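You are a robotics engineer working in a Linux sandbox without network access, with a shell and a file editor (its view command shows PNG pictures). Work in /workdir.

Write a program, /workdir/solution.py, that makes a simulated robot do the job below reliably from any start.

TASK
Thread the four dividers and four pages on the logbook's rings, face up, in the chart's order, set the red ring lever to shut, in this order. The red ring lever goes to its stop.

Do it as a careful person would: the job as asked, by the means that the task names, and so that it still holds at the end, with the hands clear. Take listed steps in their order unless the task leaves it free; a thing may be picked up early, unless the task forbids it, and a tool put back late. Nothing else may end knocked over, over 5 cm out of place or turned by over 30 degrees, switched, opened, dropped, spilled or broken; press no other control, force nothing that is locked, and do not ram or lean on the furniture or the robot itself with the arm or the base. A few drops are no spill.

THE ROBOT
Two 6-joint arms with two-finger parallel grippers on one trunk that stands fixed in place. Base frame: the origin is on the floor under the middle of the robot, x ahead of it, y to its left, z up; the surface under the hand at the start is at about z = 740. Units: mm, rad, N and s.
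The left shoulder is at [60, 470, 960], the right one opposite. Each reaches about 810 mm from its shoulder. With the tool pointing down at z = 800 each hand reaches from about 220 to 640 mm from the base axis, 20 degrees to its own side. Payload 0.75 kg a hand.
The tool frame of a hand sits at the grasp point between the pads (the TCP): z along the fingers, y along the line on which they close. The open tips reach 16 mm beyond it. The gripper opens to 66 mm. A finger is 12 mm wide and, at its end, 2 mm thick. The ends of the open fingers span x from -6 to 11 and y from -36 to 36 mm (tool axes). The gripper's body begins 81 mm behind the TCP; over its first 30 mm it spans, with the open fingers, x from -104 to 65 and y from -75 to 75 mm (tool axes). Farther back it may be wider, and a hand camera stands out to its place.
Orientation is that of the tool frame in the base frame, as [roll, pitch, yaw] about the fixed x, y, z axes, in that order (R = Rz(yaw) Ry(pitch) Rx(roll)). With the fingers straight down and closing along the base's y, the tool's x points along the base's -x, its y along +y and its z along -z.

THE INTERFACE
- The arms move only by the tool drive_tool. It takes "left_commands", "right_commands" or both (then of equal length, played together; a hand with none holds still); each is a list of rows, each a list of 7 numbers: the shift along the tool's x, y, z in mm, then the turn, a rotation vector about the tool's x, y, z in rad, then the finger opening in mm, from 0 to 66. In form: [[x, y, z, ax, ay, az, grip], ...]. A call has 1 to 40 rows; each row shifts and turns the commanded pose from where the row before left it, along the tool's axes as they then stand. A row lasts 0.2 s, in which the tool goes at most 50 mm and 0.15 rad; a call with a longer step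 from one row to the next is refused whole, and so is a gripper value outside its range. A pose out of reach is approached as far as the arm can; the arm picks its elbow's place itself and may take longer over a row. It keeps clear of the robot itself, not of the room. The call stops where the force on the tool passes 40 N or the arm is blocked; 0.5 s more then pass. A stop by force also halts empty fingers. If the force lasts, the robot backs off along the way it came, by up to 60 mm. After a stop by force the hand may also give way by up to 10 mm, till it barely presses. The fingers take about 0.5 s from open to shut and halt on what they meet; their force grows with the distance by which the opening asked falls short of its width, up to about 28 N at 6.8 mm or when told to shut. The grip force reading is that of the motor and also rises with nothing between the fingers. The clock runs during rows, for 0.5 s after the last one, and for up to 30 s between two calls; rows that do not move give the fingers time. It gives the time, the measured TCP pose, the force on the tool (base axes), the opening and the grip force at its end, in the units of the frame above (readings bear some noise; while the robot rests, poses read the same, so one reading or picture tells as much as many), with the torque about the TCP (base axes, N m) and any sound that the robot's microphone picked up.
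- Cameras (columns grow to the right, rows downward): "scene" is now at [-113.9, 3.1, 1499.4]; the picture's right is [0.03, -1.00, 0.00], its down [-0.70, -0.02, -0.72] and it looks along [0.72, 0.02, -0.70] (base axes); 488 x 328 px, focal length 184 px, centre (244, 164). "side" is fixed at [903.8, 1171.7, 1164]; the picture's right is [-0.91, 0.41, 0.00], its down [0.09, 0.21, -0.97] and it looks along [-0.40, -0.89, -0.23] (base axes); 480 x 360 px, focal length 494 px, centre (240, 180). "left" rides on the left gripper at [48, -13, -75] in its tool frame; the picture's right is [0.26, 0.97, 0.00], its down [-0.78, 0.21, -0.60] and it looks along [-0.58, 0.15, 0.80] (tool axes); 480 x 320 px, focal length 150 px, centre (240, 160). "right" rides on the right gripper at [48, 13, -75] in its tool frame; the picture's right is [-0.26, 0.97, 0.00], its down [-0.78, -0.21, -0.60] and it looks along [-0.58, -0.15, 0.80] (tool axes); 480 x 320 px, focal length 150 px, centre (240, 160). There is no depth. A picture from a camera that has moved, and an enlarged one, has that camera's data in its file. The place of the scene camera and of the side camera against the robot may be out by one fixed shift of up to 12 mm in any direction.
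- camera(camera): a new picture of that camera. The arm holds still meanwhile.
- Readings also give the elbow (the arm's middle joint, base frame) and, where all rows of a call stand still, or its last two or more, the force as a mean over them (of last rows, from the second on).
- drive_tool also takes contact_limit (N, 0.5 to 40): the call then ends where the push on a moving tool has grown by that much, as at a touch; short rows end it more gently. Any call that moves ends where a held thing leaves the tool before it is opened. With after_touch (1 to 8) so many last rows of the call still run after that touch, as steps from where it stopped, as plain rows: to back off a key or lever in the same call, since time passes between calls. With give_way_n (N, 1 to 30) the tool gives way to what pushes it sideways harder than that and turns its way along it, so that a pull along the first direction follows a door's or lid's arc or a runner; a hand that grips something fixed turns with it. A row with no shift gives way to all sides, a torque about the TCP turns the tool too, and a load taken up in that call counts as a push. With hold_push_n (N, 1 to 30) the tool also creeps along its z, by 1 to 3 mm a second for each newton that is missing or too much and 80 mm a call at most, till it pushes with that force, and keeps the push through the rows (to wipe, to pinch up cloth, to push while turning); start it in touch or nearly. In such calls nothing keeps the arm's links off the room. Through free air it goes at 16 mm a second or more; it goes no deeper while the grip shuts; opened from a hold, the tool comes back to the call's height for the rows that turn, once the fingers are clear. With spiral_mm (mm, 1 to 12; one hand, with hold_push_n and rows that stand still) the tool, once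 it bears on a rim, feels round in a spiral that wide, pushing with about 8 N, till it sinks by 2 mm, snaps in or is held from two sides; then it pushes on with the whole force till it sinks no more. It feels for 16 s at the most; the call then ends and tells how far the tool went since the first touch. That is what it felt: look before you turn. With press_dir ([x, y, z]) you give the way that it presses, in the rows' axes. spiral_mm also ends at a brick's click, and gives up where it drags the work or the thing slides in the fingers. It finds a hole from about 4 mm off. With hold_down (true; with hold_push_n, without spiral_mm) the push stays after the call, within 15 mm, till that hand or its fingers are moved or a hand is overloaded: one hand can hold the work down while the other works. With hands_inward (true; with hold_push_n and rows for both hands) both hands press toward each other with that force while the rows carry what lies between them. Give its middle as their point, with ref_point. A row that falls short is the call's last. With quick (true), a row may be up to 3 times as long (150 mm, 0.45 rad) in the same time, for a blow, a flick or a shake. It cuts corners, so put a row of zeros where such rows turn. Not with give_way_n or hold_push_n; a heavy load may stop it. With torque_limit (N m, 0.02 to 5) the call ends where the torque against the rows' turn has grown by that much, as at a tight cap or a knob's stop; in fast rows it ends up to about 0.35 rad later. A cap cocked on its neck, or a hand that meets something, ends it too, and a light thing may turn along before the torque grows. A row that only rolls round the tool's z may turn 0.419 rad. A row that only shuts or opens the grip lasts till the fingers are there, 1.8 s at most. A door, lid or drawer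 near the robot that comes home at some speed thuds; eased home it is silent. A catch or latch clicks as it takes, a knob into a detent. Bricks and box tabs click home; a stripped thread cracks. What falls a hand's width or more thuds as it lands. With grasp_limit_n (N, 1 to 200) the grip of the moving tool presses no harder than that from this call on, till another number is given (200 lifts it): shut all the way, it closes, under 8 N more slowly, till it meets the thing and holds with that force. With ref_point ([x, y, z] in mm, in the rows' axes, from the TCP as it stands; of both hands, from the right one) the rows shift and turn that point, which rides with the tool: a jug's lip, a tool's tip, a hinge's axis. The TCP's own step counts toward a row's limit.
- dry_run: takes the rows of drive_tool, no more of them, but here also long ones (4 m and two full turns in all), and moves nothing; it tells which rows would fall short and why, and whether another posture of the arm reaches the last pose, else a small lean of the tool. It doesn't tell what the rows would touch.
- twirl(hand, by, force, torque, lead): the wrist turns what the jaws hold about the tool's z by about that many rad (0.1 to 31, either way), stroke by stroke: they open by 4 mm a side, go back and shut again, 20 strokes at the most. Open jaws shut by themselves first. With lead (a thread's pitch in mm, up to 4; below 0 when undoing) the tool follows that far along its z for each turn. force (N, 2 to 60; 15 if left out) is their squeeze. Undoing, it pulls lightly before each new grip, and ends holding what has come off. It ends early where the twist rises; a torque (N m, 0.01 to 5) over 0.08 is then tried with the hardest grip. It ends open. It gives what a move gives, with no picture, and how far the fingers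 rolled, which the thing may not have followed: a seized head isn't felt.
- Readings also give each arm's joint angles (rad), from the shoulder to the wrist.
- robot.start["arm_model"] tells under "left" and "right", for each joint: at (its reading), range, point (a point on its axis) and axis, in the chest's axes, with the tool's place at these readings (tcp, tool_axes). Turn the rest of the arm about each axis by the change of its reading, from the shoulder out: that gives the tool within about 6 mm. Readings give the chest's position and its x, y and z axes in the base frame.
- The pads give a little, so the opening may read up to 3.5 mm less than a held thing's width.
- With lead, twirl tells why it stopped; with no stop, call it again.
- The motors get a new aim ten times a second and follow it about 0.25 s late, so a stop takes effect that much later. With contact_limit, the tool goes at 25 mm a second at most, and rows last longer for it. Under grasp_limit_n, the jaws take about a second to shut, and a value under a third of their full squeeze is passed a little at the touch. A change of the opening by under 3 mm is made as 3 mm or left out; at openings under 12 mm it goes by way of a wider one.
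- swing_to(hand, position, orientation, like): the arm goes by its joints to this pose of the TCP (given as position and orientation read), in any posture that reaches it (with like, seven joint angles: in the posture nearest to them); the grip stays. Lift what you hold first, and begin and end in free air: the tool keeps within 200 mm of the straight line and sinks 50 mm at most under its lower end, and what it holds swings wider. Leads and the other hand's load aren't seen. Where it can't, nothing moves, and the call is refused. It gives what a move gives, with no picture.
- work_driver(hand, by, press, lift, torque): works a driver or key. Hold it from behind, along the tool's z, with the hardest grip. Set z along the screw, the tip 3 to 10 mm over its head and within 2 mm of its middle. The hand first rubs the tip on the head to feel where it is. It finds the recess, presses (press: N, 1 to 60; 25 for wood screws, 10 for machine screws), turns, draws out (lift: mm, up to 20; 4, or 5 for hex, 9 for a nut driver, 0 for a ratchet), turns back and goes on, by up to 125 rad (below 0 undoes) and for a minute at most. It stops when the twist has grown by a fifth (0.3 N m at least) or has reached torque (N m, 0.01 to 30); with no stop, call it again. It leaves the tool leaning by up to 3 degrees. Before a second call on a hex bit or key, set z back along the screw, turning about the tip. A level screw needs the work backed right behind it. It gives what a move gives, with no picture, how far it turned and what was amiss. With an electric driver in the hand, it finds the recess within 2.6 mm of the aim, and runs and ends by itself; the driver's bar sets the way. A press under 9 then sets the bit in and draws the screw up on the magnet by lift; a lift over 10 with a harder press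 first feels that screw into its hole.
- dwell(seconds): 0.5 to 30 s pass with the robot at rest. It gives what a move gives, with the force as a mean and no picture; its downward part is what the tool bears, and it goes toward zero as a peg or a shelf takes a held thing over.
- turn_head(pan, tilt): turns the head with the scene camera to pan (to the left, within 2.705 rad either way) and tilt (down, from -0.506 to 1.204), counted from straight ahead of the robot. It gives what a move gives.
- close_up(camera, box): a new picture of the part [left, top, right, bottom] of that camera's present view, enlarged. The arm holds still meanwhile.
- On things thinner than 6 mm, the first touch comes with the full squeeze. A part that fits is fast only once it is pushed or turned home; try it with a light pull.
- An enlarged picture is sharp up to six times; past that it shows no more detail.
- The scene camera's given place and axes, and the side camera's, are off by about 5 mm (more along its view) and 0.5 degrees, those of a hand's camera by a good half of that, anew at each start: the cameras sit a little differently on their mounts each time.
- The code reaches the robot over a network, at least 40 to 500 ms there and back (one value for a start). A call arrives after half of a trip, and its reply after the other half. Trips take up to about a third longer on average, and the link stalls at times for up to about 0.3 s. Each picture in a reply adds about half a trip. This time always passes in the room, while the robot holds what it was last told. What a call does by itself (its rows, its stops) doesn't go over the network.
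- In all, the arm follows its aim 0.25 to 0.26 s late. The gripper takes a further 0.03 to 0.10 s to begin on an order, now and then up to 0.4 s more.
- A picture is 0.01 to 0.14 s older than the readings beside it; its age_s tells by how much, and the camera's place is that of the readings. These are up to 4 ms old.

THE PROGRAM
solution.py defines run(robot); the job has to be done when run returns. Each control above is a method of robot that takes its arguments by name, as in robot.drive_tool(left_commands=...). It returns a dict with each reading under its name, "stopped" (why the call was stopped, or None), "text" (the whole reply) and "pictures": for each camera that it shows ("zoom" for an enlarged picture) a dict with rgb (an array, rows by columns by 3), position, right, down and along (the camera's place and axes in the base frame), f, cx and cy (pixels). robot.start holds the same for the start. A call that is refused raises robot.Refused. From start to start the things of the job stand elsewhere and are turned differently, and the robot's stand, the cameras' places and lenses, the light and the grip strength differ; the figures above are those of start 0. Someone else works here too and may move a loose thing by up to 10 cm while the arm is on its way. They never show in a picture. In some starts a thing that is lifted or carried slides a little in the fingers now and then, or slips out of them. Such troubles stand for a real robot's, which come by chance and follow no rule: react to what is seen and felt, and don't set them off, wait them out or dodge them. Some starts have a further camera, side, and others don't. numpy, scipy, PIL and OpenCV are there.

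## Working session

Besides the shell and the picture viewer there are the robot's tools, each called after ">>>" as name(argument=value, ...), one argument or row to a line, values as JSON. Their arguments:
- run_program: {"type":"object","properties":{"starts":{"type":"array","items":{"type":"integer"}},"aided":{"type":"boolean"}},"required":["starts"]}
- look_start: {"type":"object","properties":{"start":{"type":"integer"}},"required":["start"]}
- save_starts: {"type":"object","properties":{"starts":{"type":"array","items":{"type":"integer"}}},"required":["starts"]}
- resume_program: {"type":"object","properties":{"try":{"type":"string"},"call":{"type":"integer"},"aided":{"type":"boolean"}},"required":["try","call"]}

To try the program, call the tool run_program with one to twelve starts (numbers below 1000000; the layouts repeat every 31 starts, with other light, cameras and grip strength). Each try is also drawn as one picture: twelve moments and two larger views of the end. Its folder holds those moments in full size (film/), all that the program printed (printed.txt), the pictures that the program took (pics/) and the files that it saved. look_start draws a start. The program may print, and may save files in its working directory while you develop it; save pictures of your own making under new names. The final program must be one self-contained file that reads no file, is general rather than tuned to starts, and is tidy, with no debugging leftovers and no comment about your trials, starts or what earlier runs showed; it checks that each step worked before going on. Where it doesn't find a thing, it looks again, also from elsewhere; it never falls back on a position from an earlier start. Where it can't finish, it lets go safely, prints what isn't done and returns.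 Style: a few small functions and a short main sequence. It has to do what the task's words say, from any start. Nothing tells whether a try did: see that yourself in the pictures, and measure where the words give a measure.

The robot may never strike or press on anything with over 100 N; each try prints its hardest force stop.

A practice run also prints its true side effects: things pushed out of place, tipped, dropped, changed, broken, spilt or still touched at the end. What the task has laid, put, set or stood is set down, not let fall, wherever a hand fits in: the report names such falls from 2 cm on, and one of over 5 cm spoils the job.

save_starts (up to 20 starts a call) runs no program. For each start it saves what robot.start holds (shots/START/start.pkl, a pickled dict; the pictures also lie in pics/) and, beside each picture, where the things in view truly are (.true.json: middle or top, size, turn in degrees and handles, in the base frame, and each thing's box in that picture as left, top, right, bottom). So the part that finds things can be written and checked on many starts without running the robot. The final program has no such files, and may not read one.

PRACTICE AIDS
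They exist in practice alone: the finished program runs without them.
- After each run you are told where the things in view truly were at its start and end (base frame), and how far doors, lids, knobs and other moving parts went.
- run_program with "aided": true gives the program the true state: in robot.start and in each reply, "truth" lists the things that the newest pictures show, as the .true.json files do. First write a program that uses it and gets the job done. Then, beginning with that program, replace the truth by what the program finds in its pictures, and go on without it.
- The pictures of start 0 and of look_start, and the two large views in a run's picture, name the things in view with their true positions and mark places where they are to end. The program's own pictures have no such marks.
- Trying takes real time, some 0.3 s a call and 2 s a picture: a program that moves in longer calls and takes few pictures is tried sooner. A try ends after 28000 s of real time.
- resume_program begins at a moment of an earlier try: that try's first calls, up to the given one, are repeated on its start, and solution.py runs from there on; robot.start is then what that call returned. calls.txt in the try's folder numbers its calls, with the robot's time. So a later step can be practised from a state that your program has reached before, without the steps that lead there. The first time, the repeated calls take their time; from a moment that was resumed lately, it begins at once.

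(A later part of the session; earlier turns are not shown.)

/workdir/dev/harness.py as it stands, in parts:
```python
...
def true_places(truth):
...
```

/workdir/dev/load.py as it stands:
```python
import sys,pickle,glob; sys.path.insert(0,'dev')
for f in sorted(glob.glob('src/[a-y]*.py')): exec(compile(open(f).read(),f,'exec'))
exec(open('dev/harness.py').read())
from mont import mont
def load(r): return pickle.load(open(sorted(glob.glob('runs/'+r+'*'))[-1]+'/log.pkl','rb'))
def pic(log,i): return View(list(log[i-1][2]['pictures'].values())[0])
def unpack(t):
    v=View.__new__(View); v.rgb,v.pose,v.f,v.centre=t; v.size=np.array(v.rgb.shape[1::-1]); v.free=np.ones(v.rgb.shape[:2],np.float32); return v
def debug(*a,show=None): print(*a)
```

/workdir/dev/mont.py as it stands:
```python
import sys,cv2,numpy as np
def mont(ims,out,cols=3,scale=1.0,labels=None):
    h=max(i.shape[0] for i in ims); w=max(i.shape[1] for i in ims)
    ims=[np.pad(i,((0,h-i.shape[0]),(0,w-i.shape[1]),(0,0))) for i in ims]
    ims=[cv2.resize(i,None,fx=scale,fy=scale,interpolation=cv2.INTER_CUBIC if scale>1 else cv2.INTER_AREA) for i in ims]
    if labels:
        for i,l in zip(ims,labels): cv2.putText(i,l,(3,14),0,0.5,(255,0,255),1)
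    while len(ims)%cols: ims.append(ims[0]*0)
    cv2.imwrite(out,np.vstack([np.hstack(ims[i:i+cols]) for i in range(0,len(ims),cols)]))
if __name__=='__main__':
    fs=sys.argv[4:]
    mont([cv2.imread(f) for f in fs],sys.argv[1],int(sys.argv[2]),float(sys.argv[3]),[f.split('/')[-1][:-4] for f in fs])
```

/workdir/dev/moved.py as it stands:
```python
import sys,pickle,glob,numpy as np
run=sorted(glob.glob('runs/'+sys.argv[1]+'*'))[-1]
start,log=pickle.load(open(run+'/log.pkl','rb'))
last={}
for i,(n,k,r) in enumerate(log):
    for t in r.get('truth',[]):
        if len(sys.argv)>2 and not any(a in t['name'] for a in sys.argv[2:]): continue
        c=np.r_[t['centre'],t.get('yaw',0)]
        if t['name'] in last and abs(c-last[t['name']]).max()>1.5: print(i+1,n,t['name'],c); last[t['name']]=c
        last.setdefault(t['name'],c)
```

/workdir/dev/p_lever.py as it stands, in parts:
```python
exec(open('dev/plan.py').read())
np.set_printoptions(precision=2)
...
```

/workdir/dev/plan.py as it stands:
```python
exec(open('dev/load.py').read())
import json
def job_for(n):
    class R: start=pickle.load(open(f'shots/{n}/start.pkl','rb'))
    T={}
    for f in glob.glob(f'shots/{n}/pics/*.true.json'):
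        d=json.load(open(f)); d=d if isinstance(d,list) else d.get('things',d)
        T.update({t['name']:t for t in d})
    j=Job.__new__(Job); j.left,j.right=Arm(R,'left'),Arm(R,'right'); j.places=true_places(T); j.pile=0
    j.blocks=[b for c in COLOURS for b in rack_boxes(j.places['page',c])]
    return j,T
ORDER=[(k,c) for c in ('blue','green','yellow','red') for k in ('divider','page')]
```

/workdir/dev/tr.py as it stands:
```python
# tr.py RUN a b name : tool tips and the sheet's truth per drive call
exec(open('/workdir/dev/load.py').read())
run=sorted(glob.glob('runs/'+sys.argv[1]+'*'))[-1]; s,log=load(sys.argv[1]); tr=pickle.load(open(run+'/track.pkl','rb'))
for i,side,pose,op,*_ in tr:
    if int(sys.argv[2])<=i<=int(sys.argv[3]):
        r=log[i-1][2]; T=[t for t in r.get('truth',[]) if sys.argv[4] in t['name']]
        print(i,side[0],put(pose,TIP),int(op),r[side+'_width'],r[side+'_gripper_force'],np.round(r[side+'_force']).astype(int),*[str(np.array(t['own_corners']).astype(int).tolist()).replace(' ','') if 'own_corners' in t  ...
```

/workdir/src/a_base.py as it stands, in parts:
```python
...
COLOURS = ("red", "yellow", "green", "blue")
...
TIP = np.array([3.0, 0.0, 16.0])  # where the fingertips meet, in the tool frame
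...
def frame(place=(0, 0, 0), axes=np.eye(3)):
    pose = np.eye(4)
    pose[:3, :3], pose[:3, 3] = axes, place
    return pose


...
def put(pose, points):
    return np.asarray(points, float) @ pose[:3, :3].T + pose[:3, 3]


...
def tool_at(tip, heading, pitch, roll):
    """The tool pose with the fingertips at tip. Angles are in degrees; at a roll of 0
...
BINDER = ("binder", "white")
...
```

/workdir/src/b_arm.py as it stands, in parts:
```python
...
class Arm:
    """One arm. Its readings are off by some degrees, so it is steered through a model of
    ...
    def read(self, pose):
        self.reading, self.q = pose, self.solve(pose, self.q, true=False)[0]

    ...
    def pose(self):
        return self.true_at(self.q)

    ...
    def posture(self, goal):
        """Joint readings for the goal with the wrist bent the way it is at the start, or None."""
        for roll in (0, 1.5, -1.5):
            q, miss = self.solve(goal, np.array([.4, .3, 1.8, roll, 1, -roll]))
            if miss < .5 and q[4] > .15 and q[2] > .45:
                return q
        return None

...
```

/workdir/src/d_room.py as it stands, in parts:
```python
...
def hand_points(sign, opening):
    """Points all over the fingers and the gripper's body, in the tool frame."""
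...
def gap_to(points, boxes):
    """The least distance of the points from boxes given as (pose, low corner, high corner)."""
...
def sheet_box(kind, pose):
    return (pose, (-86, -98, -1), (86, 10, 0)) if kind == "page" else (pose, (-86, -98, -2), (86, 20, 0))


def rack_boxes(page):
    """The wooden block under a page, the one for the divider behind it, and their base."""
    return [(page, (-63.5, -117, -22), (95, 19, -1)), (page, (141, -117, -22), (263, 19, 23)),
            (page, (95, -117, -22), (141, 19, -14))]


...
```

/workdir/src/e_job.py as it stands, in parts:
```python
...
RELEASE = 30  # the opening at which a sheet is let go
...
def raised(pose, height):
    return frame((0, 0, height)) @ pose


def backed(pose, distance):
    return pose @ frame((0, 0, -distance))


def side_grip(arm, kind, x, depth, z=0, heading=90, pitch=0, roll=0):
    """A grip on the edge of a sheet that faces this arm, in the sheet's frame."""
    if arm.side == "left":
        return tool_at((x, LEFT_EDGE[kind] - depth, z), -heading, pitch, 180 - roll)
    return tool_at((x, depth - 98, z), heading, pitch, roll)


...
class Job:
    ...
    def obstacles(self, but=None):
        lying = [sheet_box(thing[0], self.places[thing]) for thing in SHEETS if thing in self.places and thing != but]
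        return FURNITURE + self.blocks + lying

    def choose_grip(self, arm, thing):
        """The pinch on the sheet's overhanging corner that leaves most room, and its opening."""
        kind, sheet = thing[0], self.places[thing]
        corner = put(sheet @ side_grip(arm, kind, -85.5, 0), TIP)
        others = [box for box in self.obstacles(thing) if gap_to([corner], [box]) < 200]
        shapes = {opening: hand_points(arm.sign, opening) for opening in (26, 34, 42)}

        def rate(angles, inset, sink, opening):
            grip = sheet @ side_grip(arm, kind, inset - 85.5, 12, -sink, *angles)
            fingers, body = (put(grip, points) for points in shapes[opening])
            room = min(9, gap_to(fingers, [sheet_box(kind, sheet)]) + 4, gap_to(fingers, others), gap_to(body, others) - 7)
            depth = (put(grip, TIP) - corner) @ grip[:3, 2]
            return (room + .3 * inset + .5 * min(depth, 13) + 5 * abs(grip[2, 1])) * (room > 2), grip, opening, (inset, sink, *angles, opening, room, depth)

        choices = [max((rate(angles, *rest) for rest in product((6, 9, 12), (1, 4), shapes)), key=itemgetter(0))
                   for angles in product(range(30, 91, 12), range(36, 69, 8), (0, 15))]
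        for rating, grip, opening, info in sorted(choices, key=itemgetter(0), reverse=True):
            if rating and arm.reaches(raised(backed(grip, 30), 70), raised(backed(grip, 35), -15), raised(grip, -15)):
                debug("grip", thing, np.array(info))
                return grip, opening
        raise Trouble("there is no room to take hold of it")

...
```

>>> run_program(
  starts=[0,5,10,7],
  aided=true,
)

```text
start 0: the program ran to its end; ended at 792 s after 504 calls; force stops 0; side effects: none; picture: runs/027_start0/film.png
truly, at the start (base frame, mm): blue divider middle [500.0, 218.0, 786.0], turned -88.0 degrees; shut down page middle [330.0, -304.0, 762.0], its own corners [[244.0, -254.0, 761.0], [244.0, -362.0, 762.0], [415.0, -362.0, 762.0], [415.0, -254.0, 762.0]], 100% lying open; green divider middle [505.0, -462.0, 786.0], turned -82.0 degrees; cameras page middle [330.0, 386.0, 762.0], its own corners [[245.0, 436.0, 761.0], [245.0, 328.0, 761.0], [416.0, 328.0, 762.0], [416.0, 436.0, 762.0]], 100% lying open; yellow divider middle [518.0, 390.0, 786.0], turned -90.0 degrees; batteries page middle [330.0, -438.0, 762.0], its own corners [[244.0, -388.0, 761.0], [244.0, -496.0, 761.0], [415.0, -496.0, 762.0], [415.0, -388.0, 762.0]], 100% lying open; red divider middle [506.0, -278.0, 786.0], turned -83.0 degrees; start up page middle [330.0, 252.0, 762.0], its own corners [[245.0, 302.0, 761.0], [245.0, 194.0, 761.0], [416.0, 194.0, 762.0], [416.0, 302.0, 762.0]], 100% lying open; logbook binder middle [457.0, -108.0, 756.0], turned -90.0 degrees; red ring lever middle [371.0, -43.0, 751.0], turned to 45.0 degrees (shut 0.0, open 45.0); logbook ring bow middle [457.0, -31.0, 774.0], turned to 45.0 degrees (shut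 0.0, open 45.0); logbook front cover middle [458.0, 98.0, 741.0], turned to -0.0 degrees (shut 90.0, open 0.0); logbook spine middle [458.0, -5.0, 741.0], turned to -0.0 degrees (shut 90.0, open 0.0); filing chart middle [750.0, 4.0, 873.0], turned -98.0 degrees
truly, at the end (base frame, mm): blue divider middle [455.0, -117.0, 744.0], turned -90.0 degrees; shut down page middle [457.0, -113.0, 745.0], its own corners [[371.0, -63.0, 745.0], [373.0, -171.0, 746.0], [543.0, -171.0, 745.0], [542.0, -63.0, 745.0]], 100% lying open; green divider middle [456.0, -119.0, 746.0], turned -92.0 degrees; cameras page middle [456.0, -115.0, 748.0], its own corners [[372.0, -65.0, 750.0], [371.0, -173.0, 748.0], [542.0, -173.0, 747.0], [542.0, -65.0, 747.0]], 100% lying open; yellow divider middle [455.0, -119.0, 750.0], turned -91.0 degrees; batteries page middle [455.0, -114.0, 751.0], its own corners [[372.0, -61.0, 752.0], [370.0, -168.0, 760.0], [539.0, -175.0, 749.0], [543.0, -67.0, 749.0]], 100% lying open; red divider middle [510.0, -292.0, 786.0], turned -80.0 degrees; start up page middle [333.0, 252.0, 762.0], its own corners [[249.0, 304.0, 761.0], [246.0, 196.0, 761.0], [417.0, 192.0, 762.0], [419.0, 300.0, 762.0]], 100% lying open; logbook binder middle [457.0, -106.0, 756.0], turned -90.0 degrees; red ring lever middle [370.0, -42.0, 751.0], turned to 45.0 degrees (shut 0.0, open 45.0)
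truly, parts that move: red ring lever turns from 0 (shut) to 45 (open) degrees: 45 at the start, 45 to 45 on the way, 45 at the end; logbook ring bow turns from 0 (shut) to 45 (open) degrees: 45 at the start, 45 to 45 on the way, 45 at the end; logbook front cover turns from 90 (shut) to 0 (open) degrees: -0 at the start, -0 to -0 on the way, -0 at the end; logbook spine turns from 90 (shut) to 0 (open) degrees: -0 at the start, -0 to -0 on the way, -0 at the end; hole punch lever turns from 0 (shut) to 16 (open) degrees: -0 at the start, -0 to -0 on the way, -0 at the end
trying again, because the fingers missed it 230
trying again, because it is not where it was seen 462
trying again, because it is not where it was seen 474
trying again, because it is not where it was seen 486
trying again, because it is not where it was seen 498
Stopped, because no try worked. Not done: the yellow page, the red divider, the red page, the ring lever.

start 5: the program ran to its end; ended at 900 s after 600 calls; force stops 0; side effects: none; picture: runs/027_start5/film.png
truly, at the start (base frame, mm): blue divider middle [561.0, 287.0, 786.0], turned -87.0 degrees; shut down page middle [380.0, -254.0, 762.0], its own corners [[294.0, -204.0, 761.0], [294.0, -312.0, 762.0], [465.0, -312.0, 762.0], [465.0, -204.0, 762.0]], 100% lying open; green divider middle [549.0, -389.0, 786.0], turned -91.0 degrees; cameras page middle [380.0, 436.0, 762.0], its own corners [[295.0, 486.0, 761.0], [295.0, 378.0, 761.0], [466.0, 378.0, 762.0], [466.0, 486.0, 762.0]], 100% lying open; yellow divider middle [558.0, 451.0, 786.0], turned -82.0 degrees; batteries page middle [380.0, -388.0, 762.0], its own corners [[294.0, -338.0, 761.0], [294.0, -446.0, 761.0], [465.0, -446.0,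 762.0], [465.0, -338.0, 762.0]], 100% lying open; red divider middle [558.0, -235.0, 786.0], turned -88.0 degrees; start up page middle [380.0, 302.0, 762.0], its own corners [[295.0, 352.0, 761.0], [295.0, 244.0, 761.0], [466.0, 244.0, 762.0], [466.0, 352.0, 762.0]], 100% lying open; logbook binder middle [450.0, -63.0, 756.0], turned -97.0 degrees; red ring lever middle [371.0, 11.0, 751.0], turned to 45.0 degrees (shut 0.0, open 45.0); logbook ring bow middle [459.0, 14.0, 774.0], turned to 45.0 degrees (shut 0.0, open 45.0); logbook spine middle [462.0, 40.0, 741.0], turned to -0.0 degrees (shut 90.0, open 0.0); logbook front cover middle [475.0, 141.0, 741.0], turned to -0.0 degrees (shut 90.0, open 0.0)
truly, at the end (base frame, mm): blue divider middle [446.0, -76.0, 744.0], turned -98.0 degrees; shut down page middle [448.0, -72.0, 745.0], its own corners [[371.0, -10.0, 745.0], [355.0, -117.0, 745.0], [524.0, -142.0, 745.0], [540.0, -35.0, 745.0]], 100% lying open; green divider middle [446.0, -76.0, 746.0], turned -99.0 degrees; cameras page middle [449.0, -72.0, 747.0], its own corners [[371.0, -11.0, 747.0], [356.0, -118.0, 747.0], [526.0, -141.0, 747.0], [540.0, -34.0, 747.0]], 100% lying open; yellow divider middle [448.0, -76.0, 748.0], turned -98.0 degrees; batteries page middle [450.0, -72.0, 749.0], its own corners [[371.0, -11.0, 749.0], [358.0, -118.0, 749.0], [527.0, -140.0, 749.0], [541.0, -33.0, 749.0]], 100% lying open; red divider middle [447.0, -76.0, 750.0], turned -97.0 degrees; start up page middle [449.0, -72.0, 752.0], its own corners [[371.0, -11.0, 752.0], [356.0, -118.0, 751.0], [525.0, -142.0, 751.0], [540.0, -35.0, 751.0]], 100% lying open; logbook binder middle [451.0, -64.0, 756.0], turned -96.0 degrees; red ring lever middle [379.0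, 7.0, 761.0], turned to -0.0 degrees (shut 0.0, open 45.0)
truly, parts that move: red ring lever turns from 0 (shut) to 45 (open) degrees: 45 at the start, -0 to 45 on the way, -0 at the end; logbook ring bow turns from 0 (shut) to 45 (open) degrees: 45 at the start, -0 to 45 on the way, -0 at the end; logbook spine turns from 90 (shut) to 0 (open) degrees: -0 at the start, -0.7 to -0 on the way, -0 at the end; logbook front cover turns from 90 (shut) to 0 (open) degrees: -0 at the start, -0.1 to 0.5 on the way, -0 at the end; hole punch lever turns from 0 (shut) to 16 (open) degrees: -0 at the start, -0 to -0 on the way, -0 at the end
trying again, because the fingers missed it 498
All eight sheets are on the rings, and the rings are shut.

start 10: the program ran to its end; ended at 717 s after 510 calls; force stops 0; side effects: none; picture: runs/027_start10/film.png
truly, at the start (base frame, mm): blue divider middle [548.0, 171.0, 786.0], turned -85.0 degrees; shut down page middle [380.0, -354.0, 762.0], its own corners [[295.0, -304.0, 761.0], [294.0, -412.0, 762.0], [465.0, -412.0, 762.0], [465.0, -304.0, 762.0]], 100% lying open; green divider middle [545.0, -516.0, 786.0], turned -88.0 degrees; cameras page middle [380.0, 336.0, 762.0], its own corners [[295.0, 386.0, 761.0], [295.0, 278.0, 761.0], [465.0, 278.0, 762.0], [465.0, 386.0, 762.0]], 100% lying open; yellow divider middle [560.0, 341.0, 786.0], turned -96.0 degrees; batteries page middle [380.0, -488.0, 762.0], its own corners [[295.0, -438.0, 761.0], [295.0, -546.0, 761.0], [465.0, -546.0, 762.0], [465.0, -438.0, 762.0]], 100% lying open; red divider middle [568.0, -350.0, 786.0], turned -90.0 degrees; start up page middle [380.0, 202.0, 762.0], its own corners [[295.0, 252.0, 761.0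], [295.0, 144.0, 761.0], [465.0, 144.0, 762.0], [465.0, 252.0, 762.0]], 100% lying open; logbook binder middle [418.0, -182.0, 756.0], turned -91.0 degrees; red ring lever middle [333.0, -116.0, 751.0], turned to 45.0 degrees (shut 0.0, open 45.0); logbook front cover middle [423.0, 23.0, 741.0], turned to -0.0 degrees (shut 90.0, open 0.0); logbook ring bow middle [420.0, -105.0, 774.0], turned to 45.0 degrees (shut 0.0, open 45.0); logbook spine middle [421.0, -79.0, 741.0], turned to -0.0 degrees (shut 90.0, open 0.0)
truly, at the end (base frame, mm): blue divider middle [421.0, -192.0, 744.0], turned -93.0 degrees; shut down page middle [423.0, -191.0, 745.0], its own corners [[339.0, -139.0, 745.0], [337.0, -247.0, 745.0], [507.0, -250.0, 745.0], [509.0, -142.0, 745.0]], 100% lying open; green divider middle [420.0, -193.0, 746.0], turned -92.0 degrees; cameras page middle [422.0, -190.0, 747.0], its own corners [[339.0, -137.0, 747.0], [335.0, -245.0, 747.0], [505.0, -251.0, 747.0], [509.0, -143.0, 747.0]], 100% lying open; yellow divider middle [420.0, -193.0, 748.0], turned -93.0 degrees; batteries page middle [421.0, -189.0, 749.0], its own corners [[339.0, -133.0, 749.0], [334.0, -241.0, 754.0], [503.0, -252.0, 749.0], [509.0, -144.0, 749.0]], 100% lying open; red divider middle [421.0, -192.0, 750.0], turned -93.0 degrees; start up page middle [424.0, -189.0, 753.0], its own corners [[341.0, -137.0, 755.0], [337.0, -244.0, 753.0], [508.0, -249.0, 751.0], [511.0, -142.0, 749.0]], 100% lying open; logbook binder middle [423.0, -181.0, 756.0], turned -91.0 degrees; red ring lever middle [346.0, -115.0, 761.0], turned to -0.0 degrees (shut 0.0, open 45.0); logbook ring bow middle [424.0, -127.0, 775.0], turned to -0.0 degrees (shut 0.0, open 45.0)
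truly, parts that move: red ring lever turns from 0 (shut) to 45 (open) degrees: 45 at the start, -0 to 45 on the way, -0 at the end; logbook front cover turns from 90 (shut) to 0 (open) degrees: -0 at the start, -0 to 0.5 on the way, -0 at the end; logbook ring bow turns from 0 (shut) to 45 (open) degrees: 45 at the start, -0 to 45 on the way, -0 at the end; logbook spine turns from 90 (shut) to 0 (open) degrees: -0 at the start, -0.7 to -0 on the way, -0 at the end; hole punch lever turns from 0 (shut) to 16 (open) degrees: -0 at the start, -0 to -0 on the way, -0 at the end
All eight sheets are on the rings, and the rings are shut.

start 7: the program ran to its end; ended at 833 s after 578 calls; force stops 0; side effects: none; picture: runs/027_start7/film.png
truly, at the start (base frame, mm): blue divider middle [546.0, 267.0, 786.0], turned -96.0 degrees; shut down page middle [380.0, -254.0, 762.0], its own corners [[294.0, -204.0, 761.0], [294.0, -312.0, 762.0], [465.0, -312.0, 762.0], [465.0, -204.0, 762.0]], 100% lying open; green divider middle [537.0, -426.0, 786.0], turned -90.0 degrees; cameras page middle [380.0, 436.0, 762.0], its own corners [[295.0, 486.0, 761.0], [295.0, 378.0, 761.0], [466.0, 378.0, 762.0], [466.0, 486.0, 762.0]], 100% lying open; yellow divider middle [554.0, 450.0, 786.0], turned -89.0 degrees; batteries page middle [380.0, -388.0, 762.0], its own corners [[294.0, -338.0, 761.0], [294.0, -446.0, 761.0], [465.0, -446.0, 762.0], [465.0, -338.0, 762.0]], 100% lying open; red divider middle [568.0, -250.0, 786.0], turned -90.0 degrees; start up page middle [380.0, 302.0, 762.0], its own corners [[295.0, 352.0, 761.0], [295.0, 244.0, 761.0], [466.0, 244.0, 762.0], [466.0, 352.0, 762.0]], 100% lying open; logbook binder middle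 [473.0, -83.0, 756.0], turned -95.0 degrees; red ring lever middle [392.0, -12.0, 751.0], turned to 45.0 degrees (shut 0.0, open 45.0); logbook ring bow middle [480.0, -6.0, 774.0], turned to 45.0 degrees (shut 0.0, open 45.0); logbook front cover middle [491.0, 121.0, 741.0], turned to -0.0 degrees (shut 90.0, open 0.0); logbook spine middle [482.0, 19.0, 741.0], turned to -0.0 degrees (shut 90.0, open 0.0)
truly, at the end (base frame, mm): blue divider middle [467.0, -91.0, 744.0], turned -98.0 degrees; shut down page middle [468.0, -87.0, 745.0], its own corners [[390.0, -27.0, 745.0], [376.0, -134.0, 745.0], [546.0, -156.0, 745.0], [560.0, -49.0, 745.0]], 100% lying open; green divider middle [468.0, -91.0, 746.0], turned -98.0 degrees; cameras page middle [468.0, -87.0, 747.0], its own corners [[391.0, -28.0, 747.0], [376.0, -134.0, 747.0], [546.0, -155.0, 747.0], [559.0, -48.0, 747.0]], 100% lying open; yellow divider middle [468.0, -91.0, 748.0], turned -97.0 degrees; batteries page middle [468.0, -87.0, 749.0], its own corners [[391.0, -25.0, 749.0], [376.0, -132.0, 750.0], [545.0, -157.0, 749.0], [560.0, -50.0, 749.0]], 100% lying open; red divider middle [467.0, -91.0, 750.0], turned -98.0 degrees; start up page middle [470.0, -89.0, 752.0], its own corners [[392.0, -30.0, 752.0], [379.0, -137.0, 752.0], [549.0, -155.0, 751.0], [561.0, -48.0, 750.0]], 100% lying open; logbook binder middle [471.0, -80.0, 756.0], turned -96.0 degrees; red ring lever middle [400.0, -8.0, 761.0], turned to -0.0 degrees (shut 0.0, open 45.0)
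truly, parts that move: red ring lever turns from 0 (shut) to 45 (open) degrees: 45 at the start, 0 to 45 on the way, -0 at the end; logbook ring bow turns from 0 (shut) to 45 (open) degrees: 45 at the start, 0 to 45 on the way, -0 at the end; logbook front cover turns from 90 (shut) to 0 (open) degrees: -0 at the start, -0 to 0.9 on the way, -0 at the end; logbook spine turns from 90 (shut) to 0 (open) degrees: -0 at the start, -1.2 to -0 on the way, -0 at the end; hole punch lever turns from 0 (shut) to 16 (open) degrees: -0 at the start, -0 to -0 on the way, -0 at the end
All eight sheets are on the rings, and the rings are shut.
```

```bash
cd /workdir; for r in runs/027*; do echo $r; grep "HOLES ('page\|lever\|red " $r/dbg.txt; done
```

```text
runs/027_start0
143 HOLES ('page', 'blue') 0 [ -0.4  -0.1 -13.7  -0.9  -0.8 -13.5]
305 HOLES ('page', 'green') 0 [ -0.4  -0.8 -14.5  -0.7  -0.8 -14.9]
448 HOLES ('page', 'yellow') 0 [ -0.    0.2 -13.1  -0.5  -1.1 -13.4]
runs/027_start10
124 HOLES ('page', 'blue') 0 [  0.3  -1.2 -12.8  -0.1  -1.  -12.1]
239 HOLES ('page', 'green') 0 [  1.7  -0.1 -10.6   1.3  -0.5  -9.3]
353 HOLES ('page', 'yellow') 0 [ 3.8  6.1 -3.4  3.5  2.8 -2.6]
356 HOLES ('page', 'yellow') 1 [-2.3  1.  -2.7 -3.   1.8 -1.2]
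359 HOLES ('page', 'yellow') 2 [ 1.6 -1.4 -4.7  1.2 -1.4 -4.4]
362 HOLES ('page', 'yellow') 3 [ 1.7 -0.5 -5.   1.5 -1.  -5.3]
477 HOLES ('page', 'red') 0 [ 1.8 -0.  -8.9  1.2 -0.4 -8.8]
486 lever pitch 60
495 lever [-90.   32.4   5.1] [ 0.9  3.  -0.2] 45.0 [423.0, -182.0, 756.0] -91.0
498 lever [-89.4  31.    8.5] [-1.6 -1.9 -1.4] 36.5 [423.0, -184.0, 756.0] -91.0
500 lever [-89.5  31.4  11.3] [-2.1 -2.9 -1.8] 26.1 [422.0, -183.0, 756.0] -92.0
502 lever [-87.8  32.6  15. ] [-1.6 -2.  -0.6] 14.9 [422.0, -182.0, 756.0] -92.0
505 lever [-83.4  33.4  18.3] [1.5 1.3 1.1] 2.3 [423.0, -181.0, 756.0] -91.0
510 red 0.0
runs/027_start5
119 HOLES ('page', 'blue') 0 [ 3.2  7.1 -4.   2.3  3.4 -2. ]
122 HOLES ('page', 'blue') 1 [-2.6  1.9 -1.8 -2.4  1.8 -1.7]
125 HOLES ('page', 'blue') 2 [-1.2 -1.6 -6.3 -1.4 -1.  -5.8]
254 HOLES ('page', 'green') 0 [ 1.7  0.1 -7.8  1.  -0.3 -9.7]
395 HOLES ('page', 'yellow') 0 [  1.4   4.2  -3.3   0.6   0.3 -10.4]
398 HOLES ('page', 'yellow') 1 [ 0.5 -1.5 -4.9  0.2  1.5 -7.9]
401 HOLES ('page', 'yellow') 2 [ 0.8 -1.1 -6.9  0.6 -0.5 -9.6]
566 HOLES ('page', 'red') 0 [  1.7  -0.1 -12.1   1.3  -0.5 -11.3]
575 lever pitch 60
584 lever [-91.5  31.6   3.9] [-1.7 -1.7  0.4] 45.0 [450.0, -62.0, 756.0] -97.0
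587 lever [-90.8  30.8   6.5] [-1.  -0.5  0.7] 36.8 [451.0, -63.0, 756.0] -97.0
590 lever [-89.5  30.8  10.5] [-3.7 -5.1 -1.2] 25.8 [451.0, -63.0, 756.0] -97.0
593 lever [-87.1  31.1  13.9] [1.1 2.5 2.7] 13.9 [451.0, -63.0, 756.0] -97.0
595 lever [-84.1  31.7  17.3] [5.7 4.7 7.3] 1.0 [451.0, -62.0, 756.0] -97.0
600 red 0.0
runs/027_start7
125 HOLES ('page', 'blue') 0 [ 0.8  1.7 -3.4  0.2  1.6 -3.5]
128 HOLES ('page', 'blue') 1 [-0.   2.2 -3.4 -0.8  2.  -3.2]
131 HOLES ('page', 'blue') 2 [ 0.6  2.3 -2.7 -0.3  0.3 -5.2]
134 HOLES ('page', 'blue') 3 [-0.4 -1.8 -8.5 -1.2  2.3 -2.9]
146 HOLES ('page', 'blue') 0 [-0.4  1.8 -4.  -0.9  6.1 -5. ]
149 HOLES ('page', 'blue') 1 [ 0.7  1.5 -3.9  0.5  2.1 -2.6]
152 HOLES ('page', 'blue') 2 [ 0.9  1.3 -3.8  0.4 -1.2 -5.8]
155 HOLES ('page', 'blue') 3 [-0.3  1.7 -4.2 -1.  -1.  -9.6]
166 HOLES ('page', 'blue') 0 [  1.6   0.   -9.9   1.2  -0.2 -11.3]
298 HOLES ('page', 'green') 0 [ -1.1  -1.6 -10.4  -1.5  -0.5 -11.4]
427 HOLES ('page', 'yellow') 0 [ 1.2 -0.5 -7.3  0.8 -0.4 -5.3]
547 HOLES ('page', 'red') 0 [ -1.3  -0.8  -9.6  -1.7   0.1 -11.2]
556 lever pitch 54
565 lever [-89.9  33.3   5.4] [ 1.2  4.8 -1. ] 45.0 [472.0, -79.0, 756.0] -96.0
567 lever [-89.7  31.9   9.8] [ 0.7  2.6 -2.1] 35.1 [472.0, -80.0, 757.0] -96.0
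569 lever [-89.   32.   12.8] [-1.   0.1 -0.9] 24.2 [472.0, -80.0, 756.0] -96.0
571 lever [-86.8  32.8  15.4] [-0.3 -0.7 -1.5] 12.3 [471.0, -80.0, 756.0] -96.0
573 lever [-83.6  33.2  18.4] [5.3 5.3 4.4] 0.1 [471.0, -80.0, 756.0] -96.0
578 red 0.0
```

```bash
cd /workdir && awk '$1>447 && $1<464' runs/027_start0/dbg.txt | cut -c1-150; grep -h "check ('page\|check ('div" runs/027_start5/dbg.txt | awk '$1>20' | cut -c1-80 | xargs -d'\n' -n2; grep -h "check ('bind" runs/027_*/dbg.txt | awk '{print $5}' | sort | head -8 | xargs; python3 dev/moved.py 027_start0 "red divider" "start up page" | head -20; python3 dev/mont.py /tmp/a.png 2 .6 runs/027_start0/fit455_check_0.jpg runs/027_start0/fit457_check_0.jpg
```

```text
448 sheet [ 0.   0.   0.   0.1  0.1 -0.3] 0.88 | [-0.1 -0.4  0.2 -3.8 -0.3  1.1 -0.2 -0.6  0.7  2.8] 0.79 [ 0.8 -0.4  0.2  0.2 -0.3  1.3] [31, 30]
448 holes [ -0.    0.2 -13.1  -0.5  -1.1 -13.4]
448 HOLES ('page', 'yellow') 0 [ -0.    0.2 -13.1  -0.5  -1.1 -13.4]
448 pitch 57
448 lay 34.999999999999986
454 check ('binder', 'white') 0.96 [-0. -0.  0.]
455 check ('page', 'yellow') 0.36 [ 0.8  0.4 -1.8]
457 check ('page', 'yellow') 0.62 [-1.7  0.5  0.4]
458 grip ('page', 'yellow') [12.   1.  66.  52.   0.  34.   9.  10.5]
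460 fix right [ 0.1 -0.3  0.8 -0.  -0.1  0.3] 1.0 286 422
462 fix right [-0.5 -0.7  0.2 -0.  -0.1  0. ] 0.6 212 320
462 target 0.56 [-0.3 -4.5 -0. ]
66 check ('divider', 'blue') 0.93 [-1.7  0.1 -2.5] 67 check ('page', 'blue') 1.0 [ 0.1 -0.  -0. ]
132 check ('page', 'blue') 0.89 [-1.1  0.1 -2.5] 133 check ('divider', 'green') 0.93 [-0.  0. -0.]
208 check ('divider', 'green') 0.91 [-1.7 -0.  -2.5] 209 check ('page', 'green') 1.0 [-0.  0.  0.]
261 check ('page', 'green') 1.0 [-1.8  0.  -2. ] 262 check ('divider', 'yellow') 0.93 [-0. -0. -0.]
318 check ('divider', 'yellow') 0.94 [-2.5 -0.2 -2.1] 319 check ('page', 'yellow') 1.0 [-0.  0.  0.]
408 check ('page', 'yellow') 0.84 [-2.5  0.5 -1.6] 409 check ('divider', 'red') 0.93 [-0. -0. -0.]
486 check ('divider', 'red') 0.94 [-3.1 -0.7 -1.3] 487 check ('page', 'red') 0.98 [-0.  0.  0.]
506 check ('page', 'red') 0.98 [ 3.2  5.3 13.3] 573 check ('page', 'red') 0.72 [-0.9 -0.4 -2.4]
0.57 0.6 0.6 0.85 0.86 0.87 0.87 0.87
250 drive_tool start up page [327. 254. 762.   0.]
251 drive_tool start up page [333. 252. 762.   0.]
307 drive_tool red divider [ 509. -286.  786.  -81.]
368 drive_tool red divider [ 510. -292.  786.  -80.]
```

View /tmp/a.png

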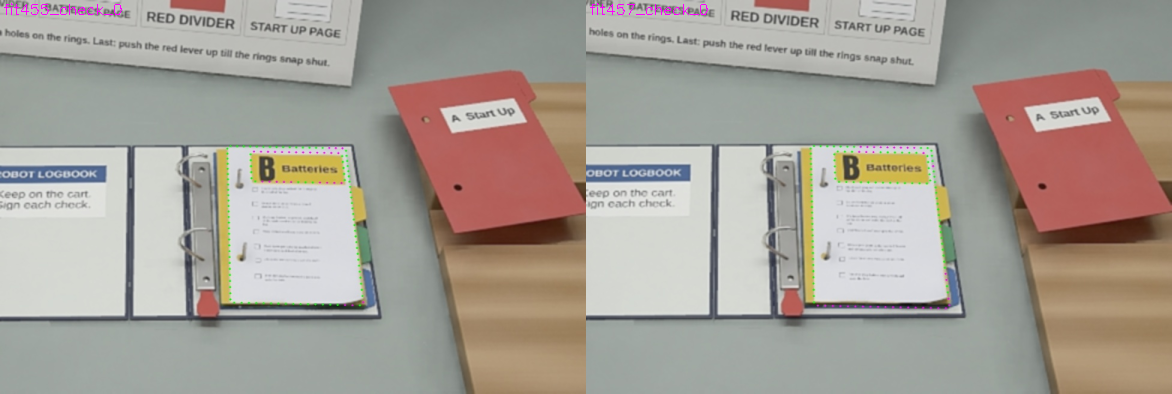

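```bash
cd /workdir && cat > dev/gaps.py <<'E'
# gaps.py RUN limit : smallest modelled gap of the hands to lying sheets/blocks after each drive call
exec(open('dev/load.py').read())
run=sorted(glob.glob('runs/'+sys.argv[1]+'*'))[-1]; tr=pickle.load(open(run+'/track.pkl','rb')); s,log=load(sys.argv[1])
T={t['name']:t for t in s['truth']}; P0=true_places(T); blocks=[b for c in COLOURS for b in rack_boxes(P0['page',c])]
for i,side,pose,op,*_ in tr:
    if not int(sys.argv[3])<=i<=int(sys.argv[4]): continue
    pts=np.concatenate(hand_points(1 if side=='left' else -1,op)); th=('divider',sys.argv[2])
    W=put(pose,pts); g=[gap_to([w],[sheet_box('divider',P0[th])]) for w in W]; k=np.argmin(g)
    print(i,side[0],op,put(pose,TIP),round(-np.degrees(np.arcsin(pose[2,2]))),round(g[k],1),pts[k],put(inv(P0[th]),W[k]))
E
python3 dev/gaps.py 027_start0 red 296 309;python3 dev/gaps.py 027_start0 red 360 370; grep -h "^30[0-9] lay\|^36[0-9] lay\|grip" runs/027_start0/dbg.txt; python3 dev/tr.py 027_start0 222 252 cameras; grep grip runs/027_start5/dbg.txt | tail -2;  python3 dev/tr.py 027_start5 492 500 "start up"
```

```text
298 r 0 [ 469.9 -122.5  826.2] 35 32.8 [-22. -75. -80.] [-7.9 -9.1 32.8]
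299 r 0 [ 471.2 -125.   826.4] 35 33.0 [-22. -75. -80.] [ -7.8 -11.8  33. ]
300 r 0 [ 470.6 -124.5  827.6] 35 33.2 [-22. -75. -80.] [ -8.1 -11.2  33.2]
303 r 0 [ 470.6 -132.2  809.4] 35 15.1 [-22. -75. -80.] [ -8.8 -18.9  15.1]
306 r 30 [ 470.2 -132.3  809.2] 35 14.9 [-22. -75. -80.] [ -9.2 -18.9  14.9]
307 r 30 [ 457.1 -179.8  774.8] 55 -1.0 [  7.6 -33.1 -20.7] [-46.5  12.1  -1. ]
308 r 30 [ 457.1 -195.7  895.6] 55 99.0 [ -2. -17.  16.] [-35.6  29.3  98.5]
309 l 66 [ 333.7  470.  1023.2] 89 700.8 [-22.1 -58.9 -38.3] [-61.9 657.8 290.4]
360 r 0 [ 466.6 -136.9  822.1] 36 31.2 [ 18. -75. -80.] [-50.8 -18.4  31.2]
361 r 0 [ 466.7 -136.6  822.5] 36 31.3 [ 18. -75. -80.] [-50.6 -18.   31.3]
364 r 0 [ 464.1 -136.3  805. ] 36 13.9 [ 18. -75. -80.] [-53.9 -17.3  13.9]
367 r 30 [ 464.6 -136.1  805.2] 36 14.1 [ 18. -75. -80.] [-53.2 -17.2  14.1]
368 r 30 [ 457.4 -179.2  775.6] 52 -0.9 [ -7.8 -29.5 -20.7] [-30.6  13.1  -1.1]
369 r 30 [ 457.  -196.4  898.2] 52 100.9 [ -2. -17.  16.] [-35.8  29.1 100.5]
370 l 66 [ 334.4  469.7 1023. ] 89 699.9 [-22.1 -58.9 -38.3] [-60.8 657.1 289.8]
17 grip ('divider', 'blue') [12.   4.  42.  36.   0.  26.   9.  16.1]
69 grip ('page', 'blue') [12.   4.  78.  60.   0.  26.   4.5 10.6]
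152 grip ('divider', 'green') [12.   1.  30.  36.   0.  34.   9.  13.8]
219 grip ('page', 'green') [12.   1.  78.  52.  15.  34.   8.5  9.6]
239 grip ('page', 'green') [ 9.   1.  90.  52.  15.  34.   8.2  8.2]
305 lay 40.00000000000006
314 grip ('divider', 'yellow') [12.   1.  30.  36.   0.  34.   9.  13.8]
366 lay 40.000000000000014
375 grip ('page', 'yellow') [12.   1.  78.  52.  15.  34.   8.5  9.6]
458 grip ('page', 'yellow') [12.   1.  66.  52.   0.  34.   9.  10.5]
470 grip ('page', 'yellow') [12.   1.  66.  52.   0.  34.   9.  10.5]
482 grip ('page', 'yellow') [12.   1.  66.  52.   0.  34.   9.  10.5]
494 grip ('page', 'yellow') [12.   1.  66.  52.   0.  34.   9.  10.5]
222 l [262.1 435.  796.8] 34 33.9 0.1 [1 1 2] [[245,436,761],[245,328,761],[416,328,762],[416,436,762]]
224 l [260.8 429.7 779. ] 34 33.9 0.1 [ 1  2 -2] [[245,436,761],[245,328,761],[416,328,762],[416,436,762]]
225 l [261.2 431.8 778.9] 34 33.9 0.0 [ 0  0 -1] [[245,436,761],[245,328,761],[416,328,762],[416,436,762]]
226 l [265.3 421.3 765.7] 34 33.9 0.0 [0 1 3] [[244,431,754],[246,323,759],[417,328,762],[414,436,762]]
227 l [261.1 419.6 759.6] 34 33.9 0.1 [ 1  1 -3] [[242,429,760],[246,321,761],[417,329,762],[412,437,762]]
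228 l [262.5 422.3 761.2] 34 33.9 0.0 [ 1  2 -2] [[242,429,760],[246,321,761],[417,329,762],[412,437,762]]
229 l [260.1 420.3 761.4] 34 33.9 0.0 [ 0  0 -3] [[242,429,760],[246,321,761],[417,329,762],[412,437,762]]
230 l [260.6 420.3 761.8] 0 0.0 21.7 [ 0  0 -1] [[246,408,762],[264,302,762],[432,330,762],[414,437,762]]
231 l [260.8 420.5 761.9] 30 29.9 0.0 [ 0  0 -2] [[246,408,762],[264,302,762],[432,330,762],[414,437,762]]
232 l [255.3 442.2 934.6] 30 29.9 0.1 [ 1  0 -4] [[246,408,762],[264,302,762],[432,330,762],[414,437,762]]
233 l [ 327.4  468.7 1028.1] 66 66.1 0.0 [-4  0 -3] [[246,408,762],[264,302,762],[432,330,762],[414,437,762]]
235 r [ 332.2 -469.9 1065.1] 66 65.5 0.1 [-3  1 -3] [[246,408,762],[264,302,762],[432,330,762],[414,437,762]]
236 r [ 332.1 -470.5 1028.8] 66 65.5 0.1 [4 0 2] [[246,408,762],[264,302,762],[432,330,762],[414,437,762]]
240 l [260.6 414.3 855.1] 66 66.1 0.2 [ 0 -1  3] [[246,408,762],[264,302,762],[432,330,762],[414,437,762]]
242 l [257.9 413.  793.8] 34 33.9 0.1 [1 1 2] [[246,408,762],[264,302,762],[432,330,762],[414,437,762]]
244 l [252.6 412.1 775.9] 34 33.9 0.0 [-3 -2 -2] [[246,408,762],[264,302,762],[432,330,762],[414,437,762]]
245 l [254.4 410.5 776.9] 34 33.9 0.1 [-1 -1 -2] [[246,408,762],[264,302,762],[432,330,762],[414,437,762]]
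246 l [259.5 398.8 763.4] 34 33.9 0.1 [-2  0  2] [[246,408,762],[264,302,762],[432,330,762],[414,437,762]]
247 l [261.4 397.9 758.6] 34 33.9 0.0 [ 2 -1 -2] [[246,408,762],[264,302,762],[432,330,762],[414,437,762]]
248 l [260.7 399.  760. ] 34 33.9 0.1 [0 0 0] [[246,408,762],[264,302,762],[432,330,762],[414,437,762]]
249 l [261.7 398.6 760.9] 34 33.9 0.0 [ 0 -1  0] [[246,408,762],[264,302,762],[432,330,762],[414,437,762]]
250 l [260.4 398.6 760.9] 0 1.2 28.1 [-1  0  0] [[248,401,768],[257,301,759],[425,321,762],[412,428,762]]
251 l [298.7 367.5 990.7] 0 0.9 27.5 [ 1  0 -4] [[288,370,998],[314,280,948],[408,372,853],[383,459,912]]
252 l [ 359.3   25.5 1006.7] 0 0.9 28.4 [-4  4  0] [[353,30,1014],[394,-67,997],[398,-33,830],[355,64,849]]
488 grip ('page', 'red') [12.   1.  66.  36.   0.  26.   8.5 13.4]
507 grip ('page', 'red') [ 9.   1.  66.  36.   0.  26.   8.  12.4]
493 l [304.1 344.5 772.5] 26 25.9 0.2 [ 0  0 -3] [[295,352,761],[295,244,761],[466,244,762],[466,352,762]]
494 l [306.3 345.5 775.5] 26 25.9 0.0 [0 0 0] [[295,352,761],[295,244,761],[466,244,762],[466,352,762]]
495 l [308.5 329.5 765. ] 26 25.9 0.1 [-1  1  4] [[295,345,755],[299,237,761],[470,244,762],[465,352,762]]
496 l [313.3 328.1 761.4] 26 25.9 0.0 [ 2  0 -1] [[298,343,752],[301,236,760],[471,244,762],[466,351,762]]
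497 l [310.9 328.7 761.4] 26 25.9 0.0 [-1  1  0] [[295,342,761],[300,235,762],[471,244,762],[465,352,762]]
498 l [311.6 328.7 761.7] 0 0.0 26.4 [2 1 0] [[297,337,764],[322,233,762],[488,272,762],[463,377,762]]
499 l [311.7 328.6 761.7] 30 30.1 0.1 [ 0  0 -1] [[297,337,763],[322,232,762],[489,272,762],[463,377,762]]
500 l [293.5 356.5 934.6] 30 30.1 0.1 [ 2  0 -5] [[297,337,763],[322,232,762],[489,272,762],[463,377,762]]
```

```bash
cd /workdir && cat > dev/p_grip.py <<'E'
exec(open('dev/plan.py').read())
for n in (0,5,10):
    j,T=job_for(n)
    for th in ORDER:
        if th[0]=='page' or th[1]=='red':
            sheet=j.places[th]
            for arm in (j.left,j.right):
                out=[]
                for heading in range(30,115,12):
                    s=''
                    for pitch in (28,36,44,52,60):
                        g=sheet@side_grip(arm,th[0],9-85.5,12,-1,heading,pitch,0)
                        f,b=(put(g,p) for p in hand_points(arm.sign,26)); o=j.obstacles(th)
                        room=min(9,gap_to(f,o),gap_to(b,o)-7)
                        s+='.' if arm.posture(g) is None else '-' if arm.posture(raised(backed(g,30),70)) is None else str(max(0,int(room)))
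                    out.append(f'{heading}:{s}')
                if any(c not in '.' for o in out for c in o.split(':')[1]): print(n,th[0][:3],th[1][:3],arm.side[0],*out)
        j.places.pop(th)
E
python3 dev/p_grip.py
```

```text
0 pag blu r 30:..... 42:---00 54:00000 66:00001 78:00003 90:00013 102:00000 114:00000
0 pag gre l 30:---00 42:00000 54:00000 66:00002 78:00004 90:02234 102:00000 114:00000
0 pag yel r 30:00000 42:00000 54:00000 66:00003 78:00003 90:00013 102:00000 114:00000
0 div red r 30:09999 42:09999 54:09999 66:09999 78:09999 90:00799 102:00499 114:00269
0 pag red l 30:..... 42:..... 54:-0000 66:00002 78:00004 90:00013 102:00000 114:00000
0 pag red r 30:..... 42:..0.. 54:..00. 66:..00. 78:0.00. 90:0001. 102:000.. 114:.....
5 pag blu l 30:..... 42:..... 54:.39.. 66:..9.. 78:077.. 90:02... 102:..... 114:.....
5 pag blu r 30:..... 42:00266 54:00036 66:00036 78:00036 90:00013 102:00000 114:00000
5 pag gre l 30:00000 42:00376 54:08986 66:08997 78:07778 90:02234 102:00000 114:00000
5 pag yel r 30:00000 42:00266 54:03986 66:08997 78:05678 90:00013 102:00000 114:00000
5 div red r 30:09999 42:09999 54:09999 66:09999 78:09999 90:01999 102:00799 114:00499
5 pag red l 30:-.... 42:00376 54:03986 66:08997 78:02578 90:00013 102:00000 114:00000
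10 pag blu r 30:-0000 42:00266 54:00036 66:00036 78:00036 90:00013 102:00000 114:00000
10 pag gre l 30:--000 42:00376 54:03986 66:08997 78:07778 90:02234 102:00000 114:00000
10 pag yel r 30:08986 42:08986 54:08986 66:08997 78:05678 90:00013 102:00000 114:00000
10 div red r 30:09999 42:09999 54:09999 66:09999 78:09999 90:00799 102:00499 114:00058
10 pag red l 30:..... 42:..... 54:03986 66:08997 78:02578 90:00013 102:00000 114:00000
10 pag red r 30:...00 42:..376 54:..986 66:...97 78:05678 90:00013 102:00000 114:0000.
```

```bash
cd /workdir && cat > dev/p_lay.py <<'E'
exec(open('dev/plan.py').read())
pts=np.concatenate(hand_points(-1,RELEASE))
for n in range(31):
    j,T=job_for(n); B=j.places[BINDER]; o=j.obstacles(); res=[]
    for xs in ((0,),(0,-30,-60)):
        for h,x,hd,p in product(range(15,60,5),xs,(90,70,50),range(30,58,3)):
            P=[B@tool_at((xx,y,hh),hd,p,0)@frame((0,15,0)) for xx,y,hh in ((x,-116,h),(x,-88,h),(x/2,-80,(h+50)/2))]
            if all(gap_to(put(q,pts),o)>10 and j.right.posture(q) is not None for q in P): res.append((h,x,hd,p)); break
    if res[0][0]>15: print(n,*res)
E
python3 dev/p_lay.py; sed -i 's/range(36, 69, 8), (0, 15))\]/range(36, 69, 8), (0, 15, 30, 45))]/' src/e_job.py; cat > dev/p_grip2.py <<'E'
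exec(open('dev/plan.py').read())
Arm.reaches=lambda s,*g: all(s.posture(p) is not None for p in g)
for n in (0,5):
    j,T=job_for(n)
    for th in ORDER:
        t=time.time(); j.choose_grip(j.left if j.places[th][1,3]>0 else j.right, th); j.places.pop(th)
    print(time.time()-t)
E
python3 dev/p_grip2.py
```

```text
0 (45, 0, 90, 51) (15, -60, 50, 42)
3 (40, 0, 90, 54) (15, -60, 70, 45)
7 (20, 0, 70, 48) (15, -30, 90, 54)
8 (45, 0, 90, 51) (15, -30, 70, 54)
9 (20, 0, 70, 54) (15, -60, 90, 57)
12 (45, 0, 90, 51) (15, -60, 70, 51)
13 (50, 0, 90, 48) (20, -30, 70, 51)
14 (30, 0, 70, 33) (15, -30, 90, 45)
15 (45, 0, 90, 48) (15, -30, 50, 48)
16 (35, 0, 90, 57) (15, -60, 70, 45)
17 (40, 0, 90, 54) (15, -60, 70, 45)
18 (40, 0, 90, 54) (15, -60, 50, 57)
19 (40, 0, 90, 54) (15, -30, 70, 45)
22 (40, 0, 90, 54) (40, 0, 90, 54)
23 (50, 0, 90, 54) (20, -30, 70, 54)
24 (35, 0, 90, 57) (15, -30, 70, 48)
26 (20, 0, 50, 57) (15, -30, 90, 51)
27 (40, 0, 90, 57) (15, -30, 70, 51)
28 (35, 0, 90, 57) (15, -30, 50, 45)
grip ('divider', 'blue') [12.   4.  42.  36.   0.  26.   9.  16.1]
grip ('page', 'blue') [12.   1.  66.  68.   0.  34.   6.4  6.9]
grip ('divider', 'green') [12.   1.  30.  36.   0.  34.   9.  13.8]
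grip ('page', 'green') [12.   1.  78.  52.  15.  34.   8.5  9.6]
grip ('divider', 'yellow') [12.   1.  30.  36.   0.  34.   9.  13.8]
grip ('page', 'yellow') [12.   1.  78.  52.  15.  34.   8.5  9.6]
grip ('divider', 'red') [12.   1.  30.  36.   0.  34.   9.  13.8]
grip ('page', 'red') [12.   1.  78.  52.  15.  34.   8.5  9.6]
2.396331310272217
grip ('divider', 'blue') [12.   1.  30.  36.   0.  34.   9.  13.8]
grip ('page', 'blue') [12.   1.  54.  52.  30.  34.   7.5 11.1]
grip ('divider', 'green') [12.   4.  30.  36.   0.  26.   9.  15.6]
grip ('page', 'green') [12.   1.  66.  36.   0.  26.   8.5 13.4]
grip ('divider', 'yellow') [12.   1.  30.  36.   0.  34.   9.  13.8]
grip ('page', 'yellow') [12.   1.  66.  36.   0.  26.   8.5 13.4]
grip ('divider', 'red') [12.   1.  30.  36.   0.  34.   9.  13.8]
grip ('page', 'red') [12.   1.  66.  36.   0.  26.   8.5 13.4]
2.458793878555298
```

```bash
cd /workdir && grep "check ('bind" runs/027_*/dbg.txt | sort -k5 | head -4; grep -h "sheet" runs/027_*/dbg.txt | sed 's/\[[^]]*\]//g' | awk '{print $3}' | sort | head -5 | xargs;  grep -h "sheet" runs/027_*/dbg.txt | sed 's/\[[^]]*\]//g' | awk '{print $5}' | sort | head -8 | xargs; grep -h "locate" runs/027_*/dbg.txt | sed 's/\[[^]]*\]//g' | awk '{print $3}' | sort | head -8 | xargs; grep -h "target" runs/027_*/dbg.txt | awk '{print $3}' | sort | head -12 | xargs;  grep -h "width" runs/027_*/dbg.txt | awk '{print $4}' | sort | head -8 | xargs; grep -h " fix " runs/027_*/dbg.txt | awk '{printf "%.2f/%d\n", $(NF-1)/$NF, $(NF-1)}' | sort | head -12 | xargs; f=$(grep "check ('bind" runs/027_*/dbg.txt | sort -k5 | head -1 | awk '{print $1}'); python3 dev/mont.py /tmp/a.png 1 .6 $(dirname $f)/fit$(printf %03d ${f##*:})_check_0.jpg
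```

```text
runs/027_start5/dbg.txt:14 check ('binder', 'white') 0.57 [ 0.7 -0.1  0.1]
runs/027_start7/dbg.txt:14 check ('binder', 'white') 0.6 [ 0.4  0.1 -0. ]
runs/027_start0/dbg.txt:14 check ('binder', 'white') 0.6 [ 0.6 -0.3  0.1]
runs/027_start10/dbg.txt:406 check ('binder', 'white') 0.85 [ 3.9 -0.7  0.5]
0.86 0.87 0.87 0.87 0.87
0.51 0.57 0.6 0.6 0.61 0.61 0.62 0.63
0.75 0.8 0.82 0.82 0.82 0.83 0.83 0.85
0.48 0.56 0.59 0.6 0.79 0.8 0.82 0.87 0.87 0.88 0.88 0.89
0.3 0.3 0.3 0.3 0.3 0.3 0.4 0.4
0.49/113 0.52/153 0.57/135 0.59/69 0.60/155 0.60/39 0.61/73 0.62/148 0.62/186 0.66/209 0.66/210 0.66/212
```

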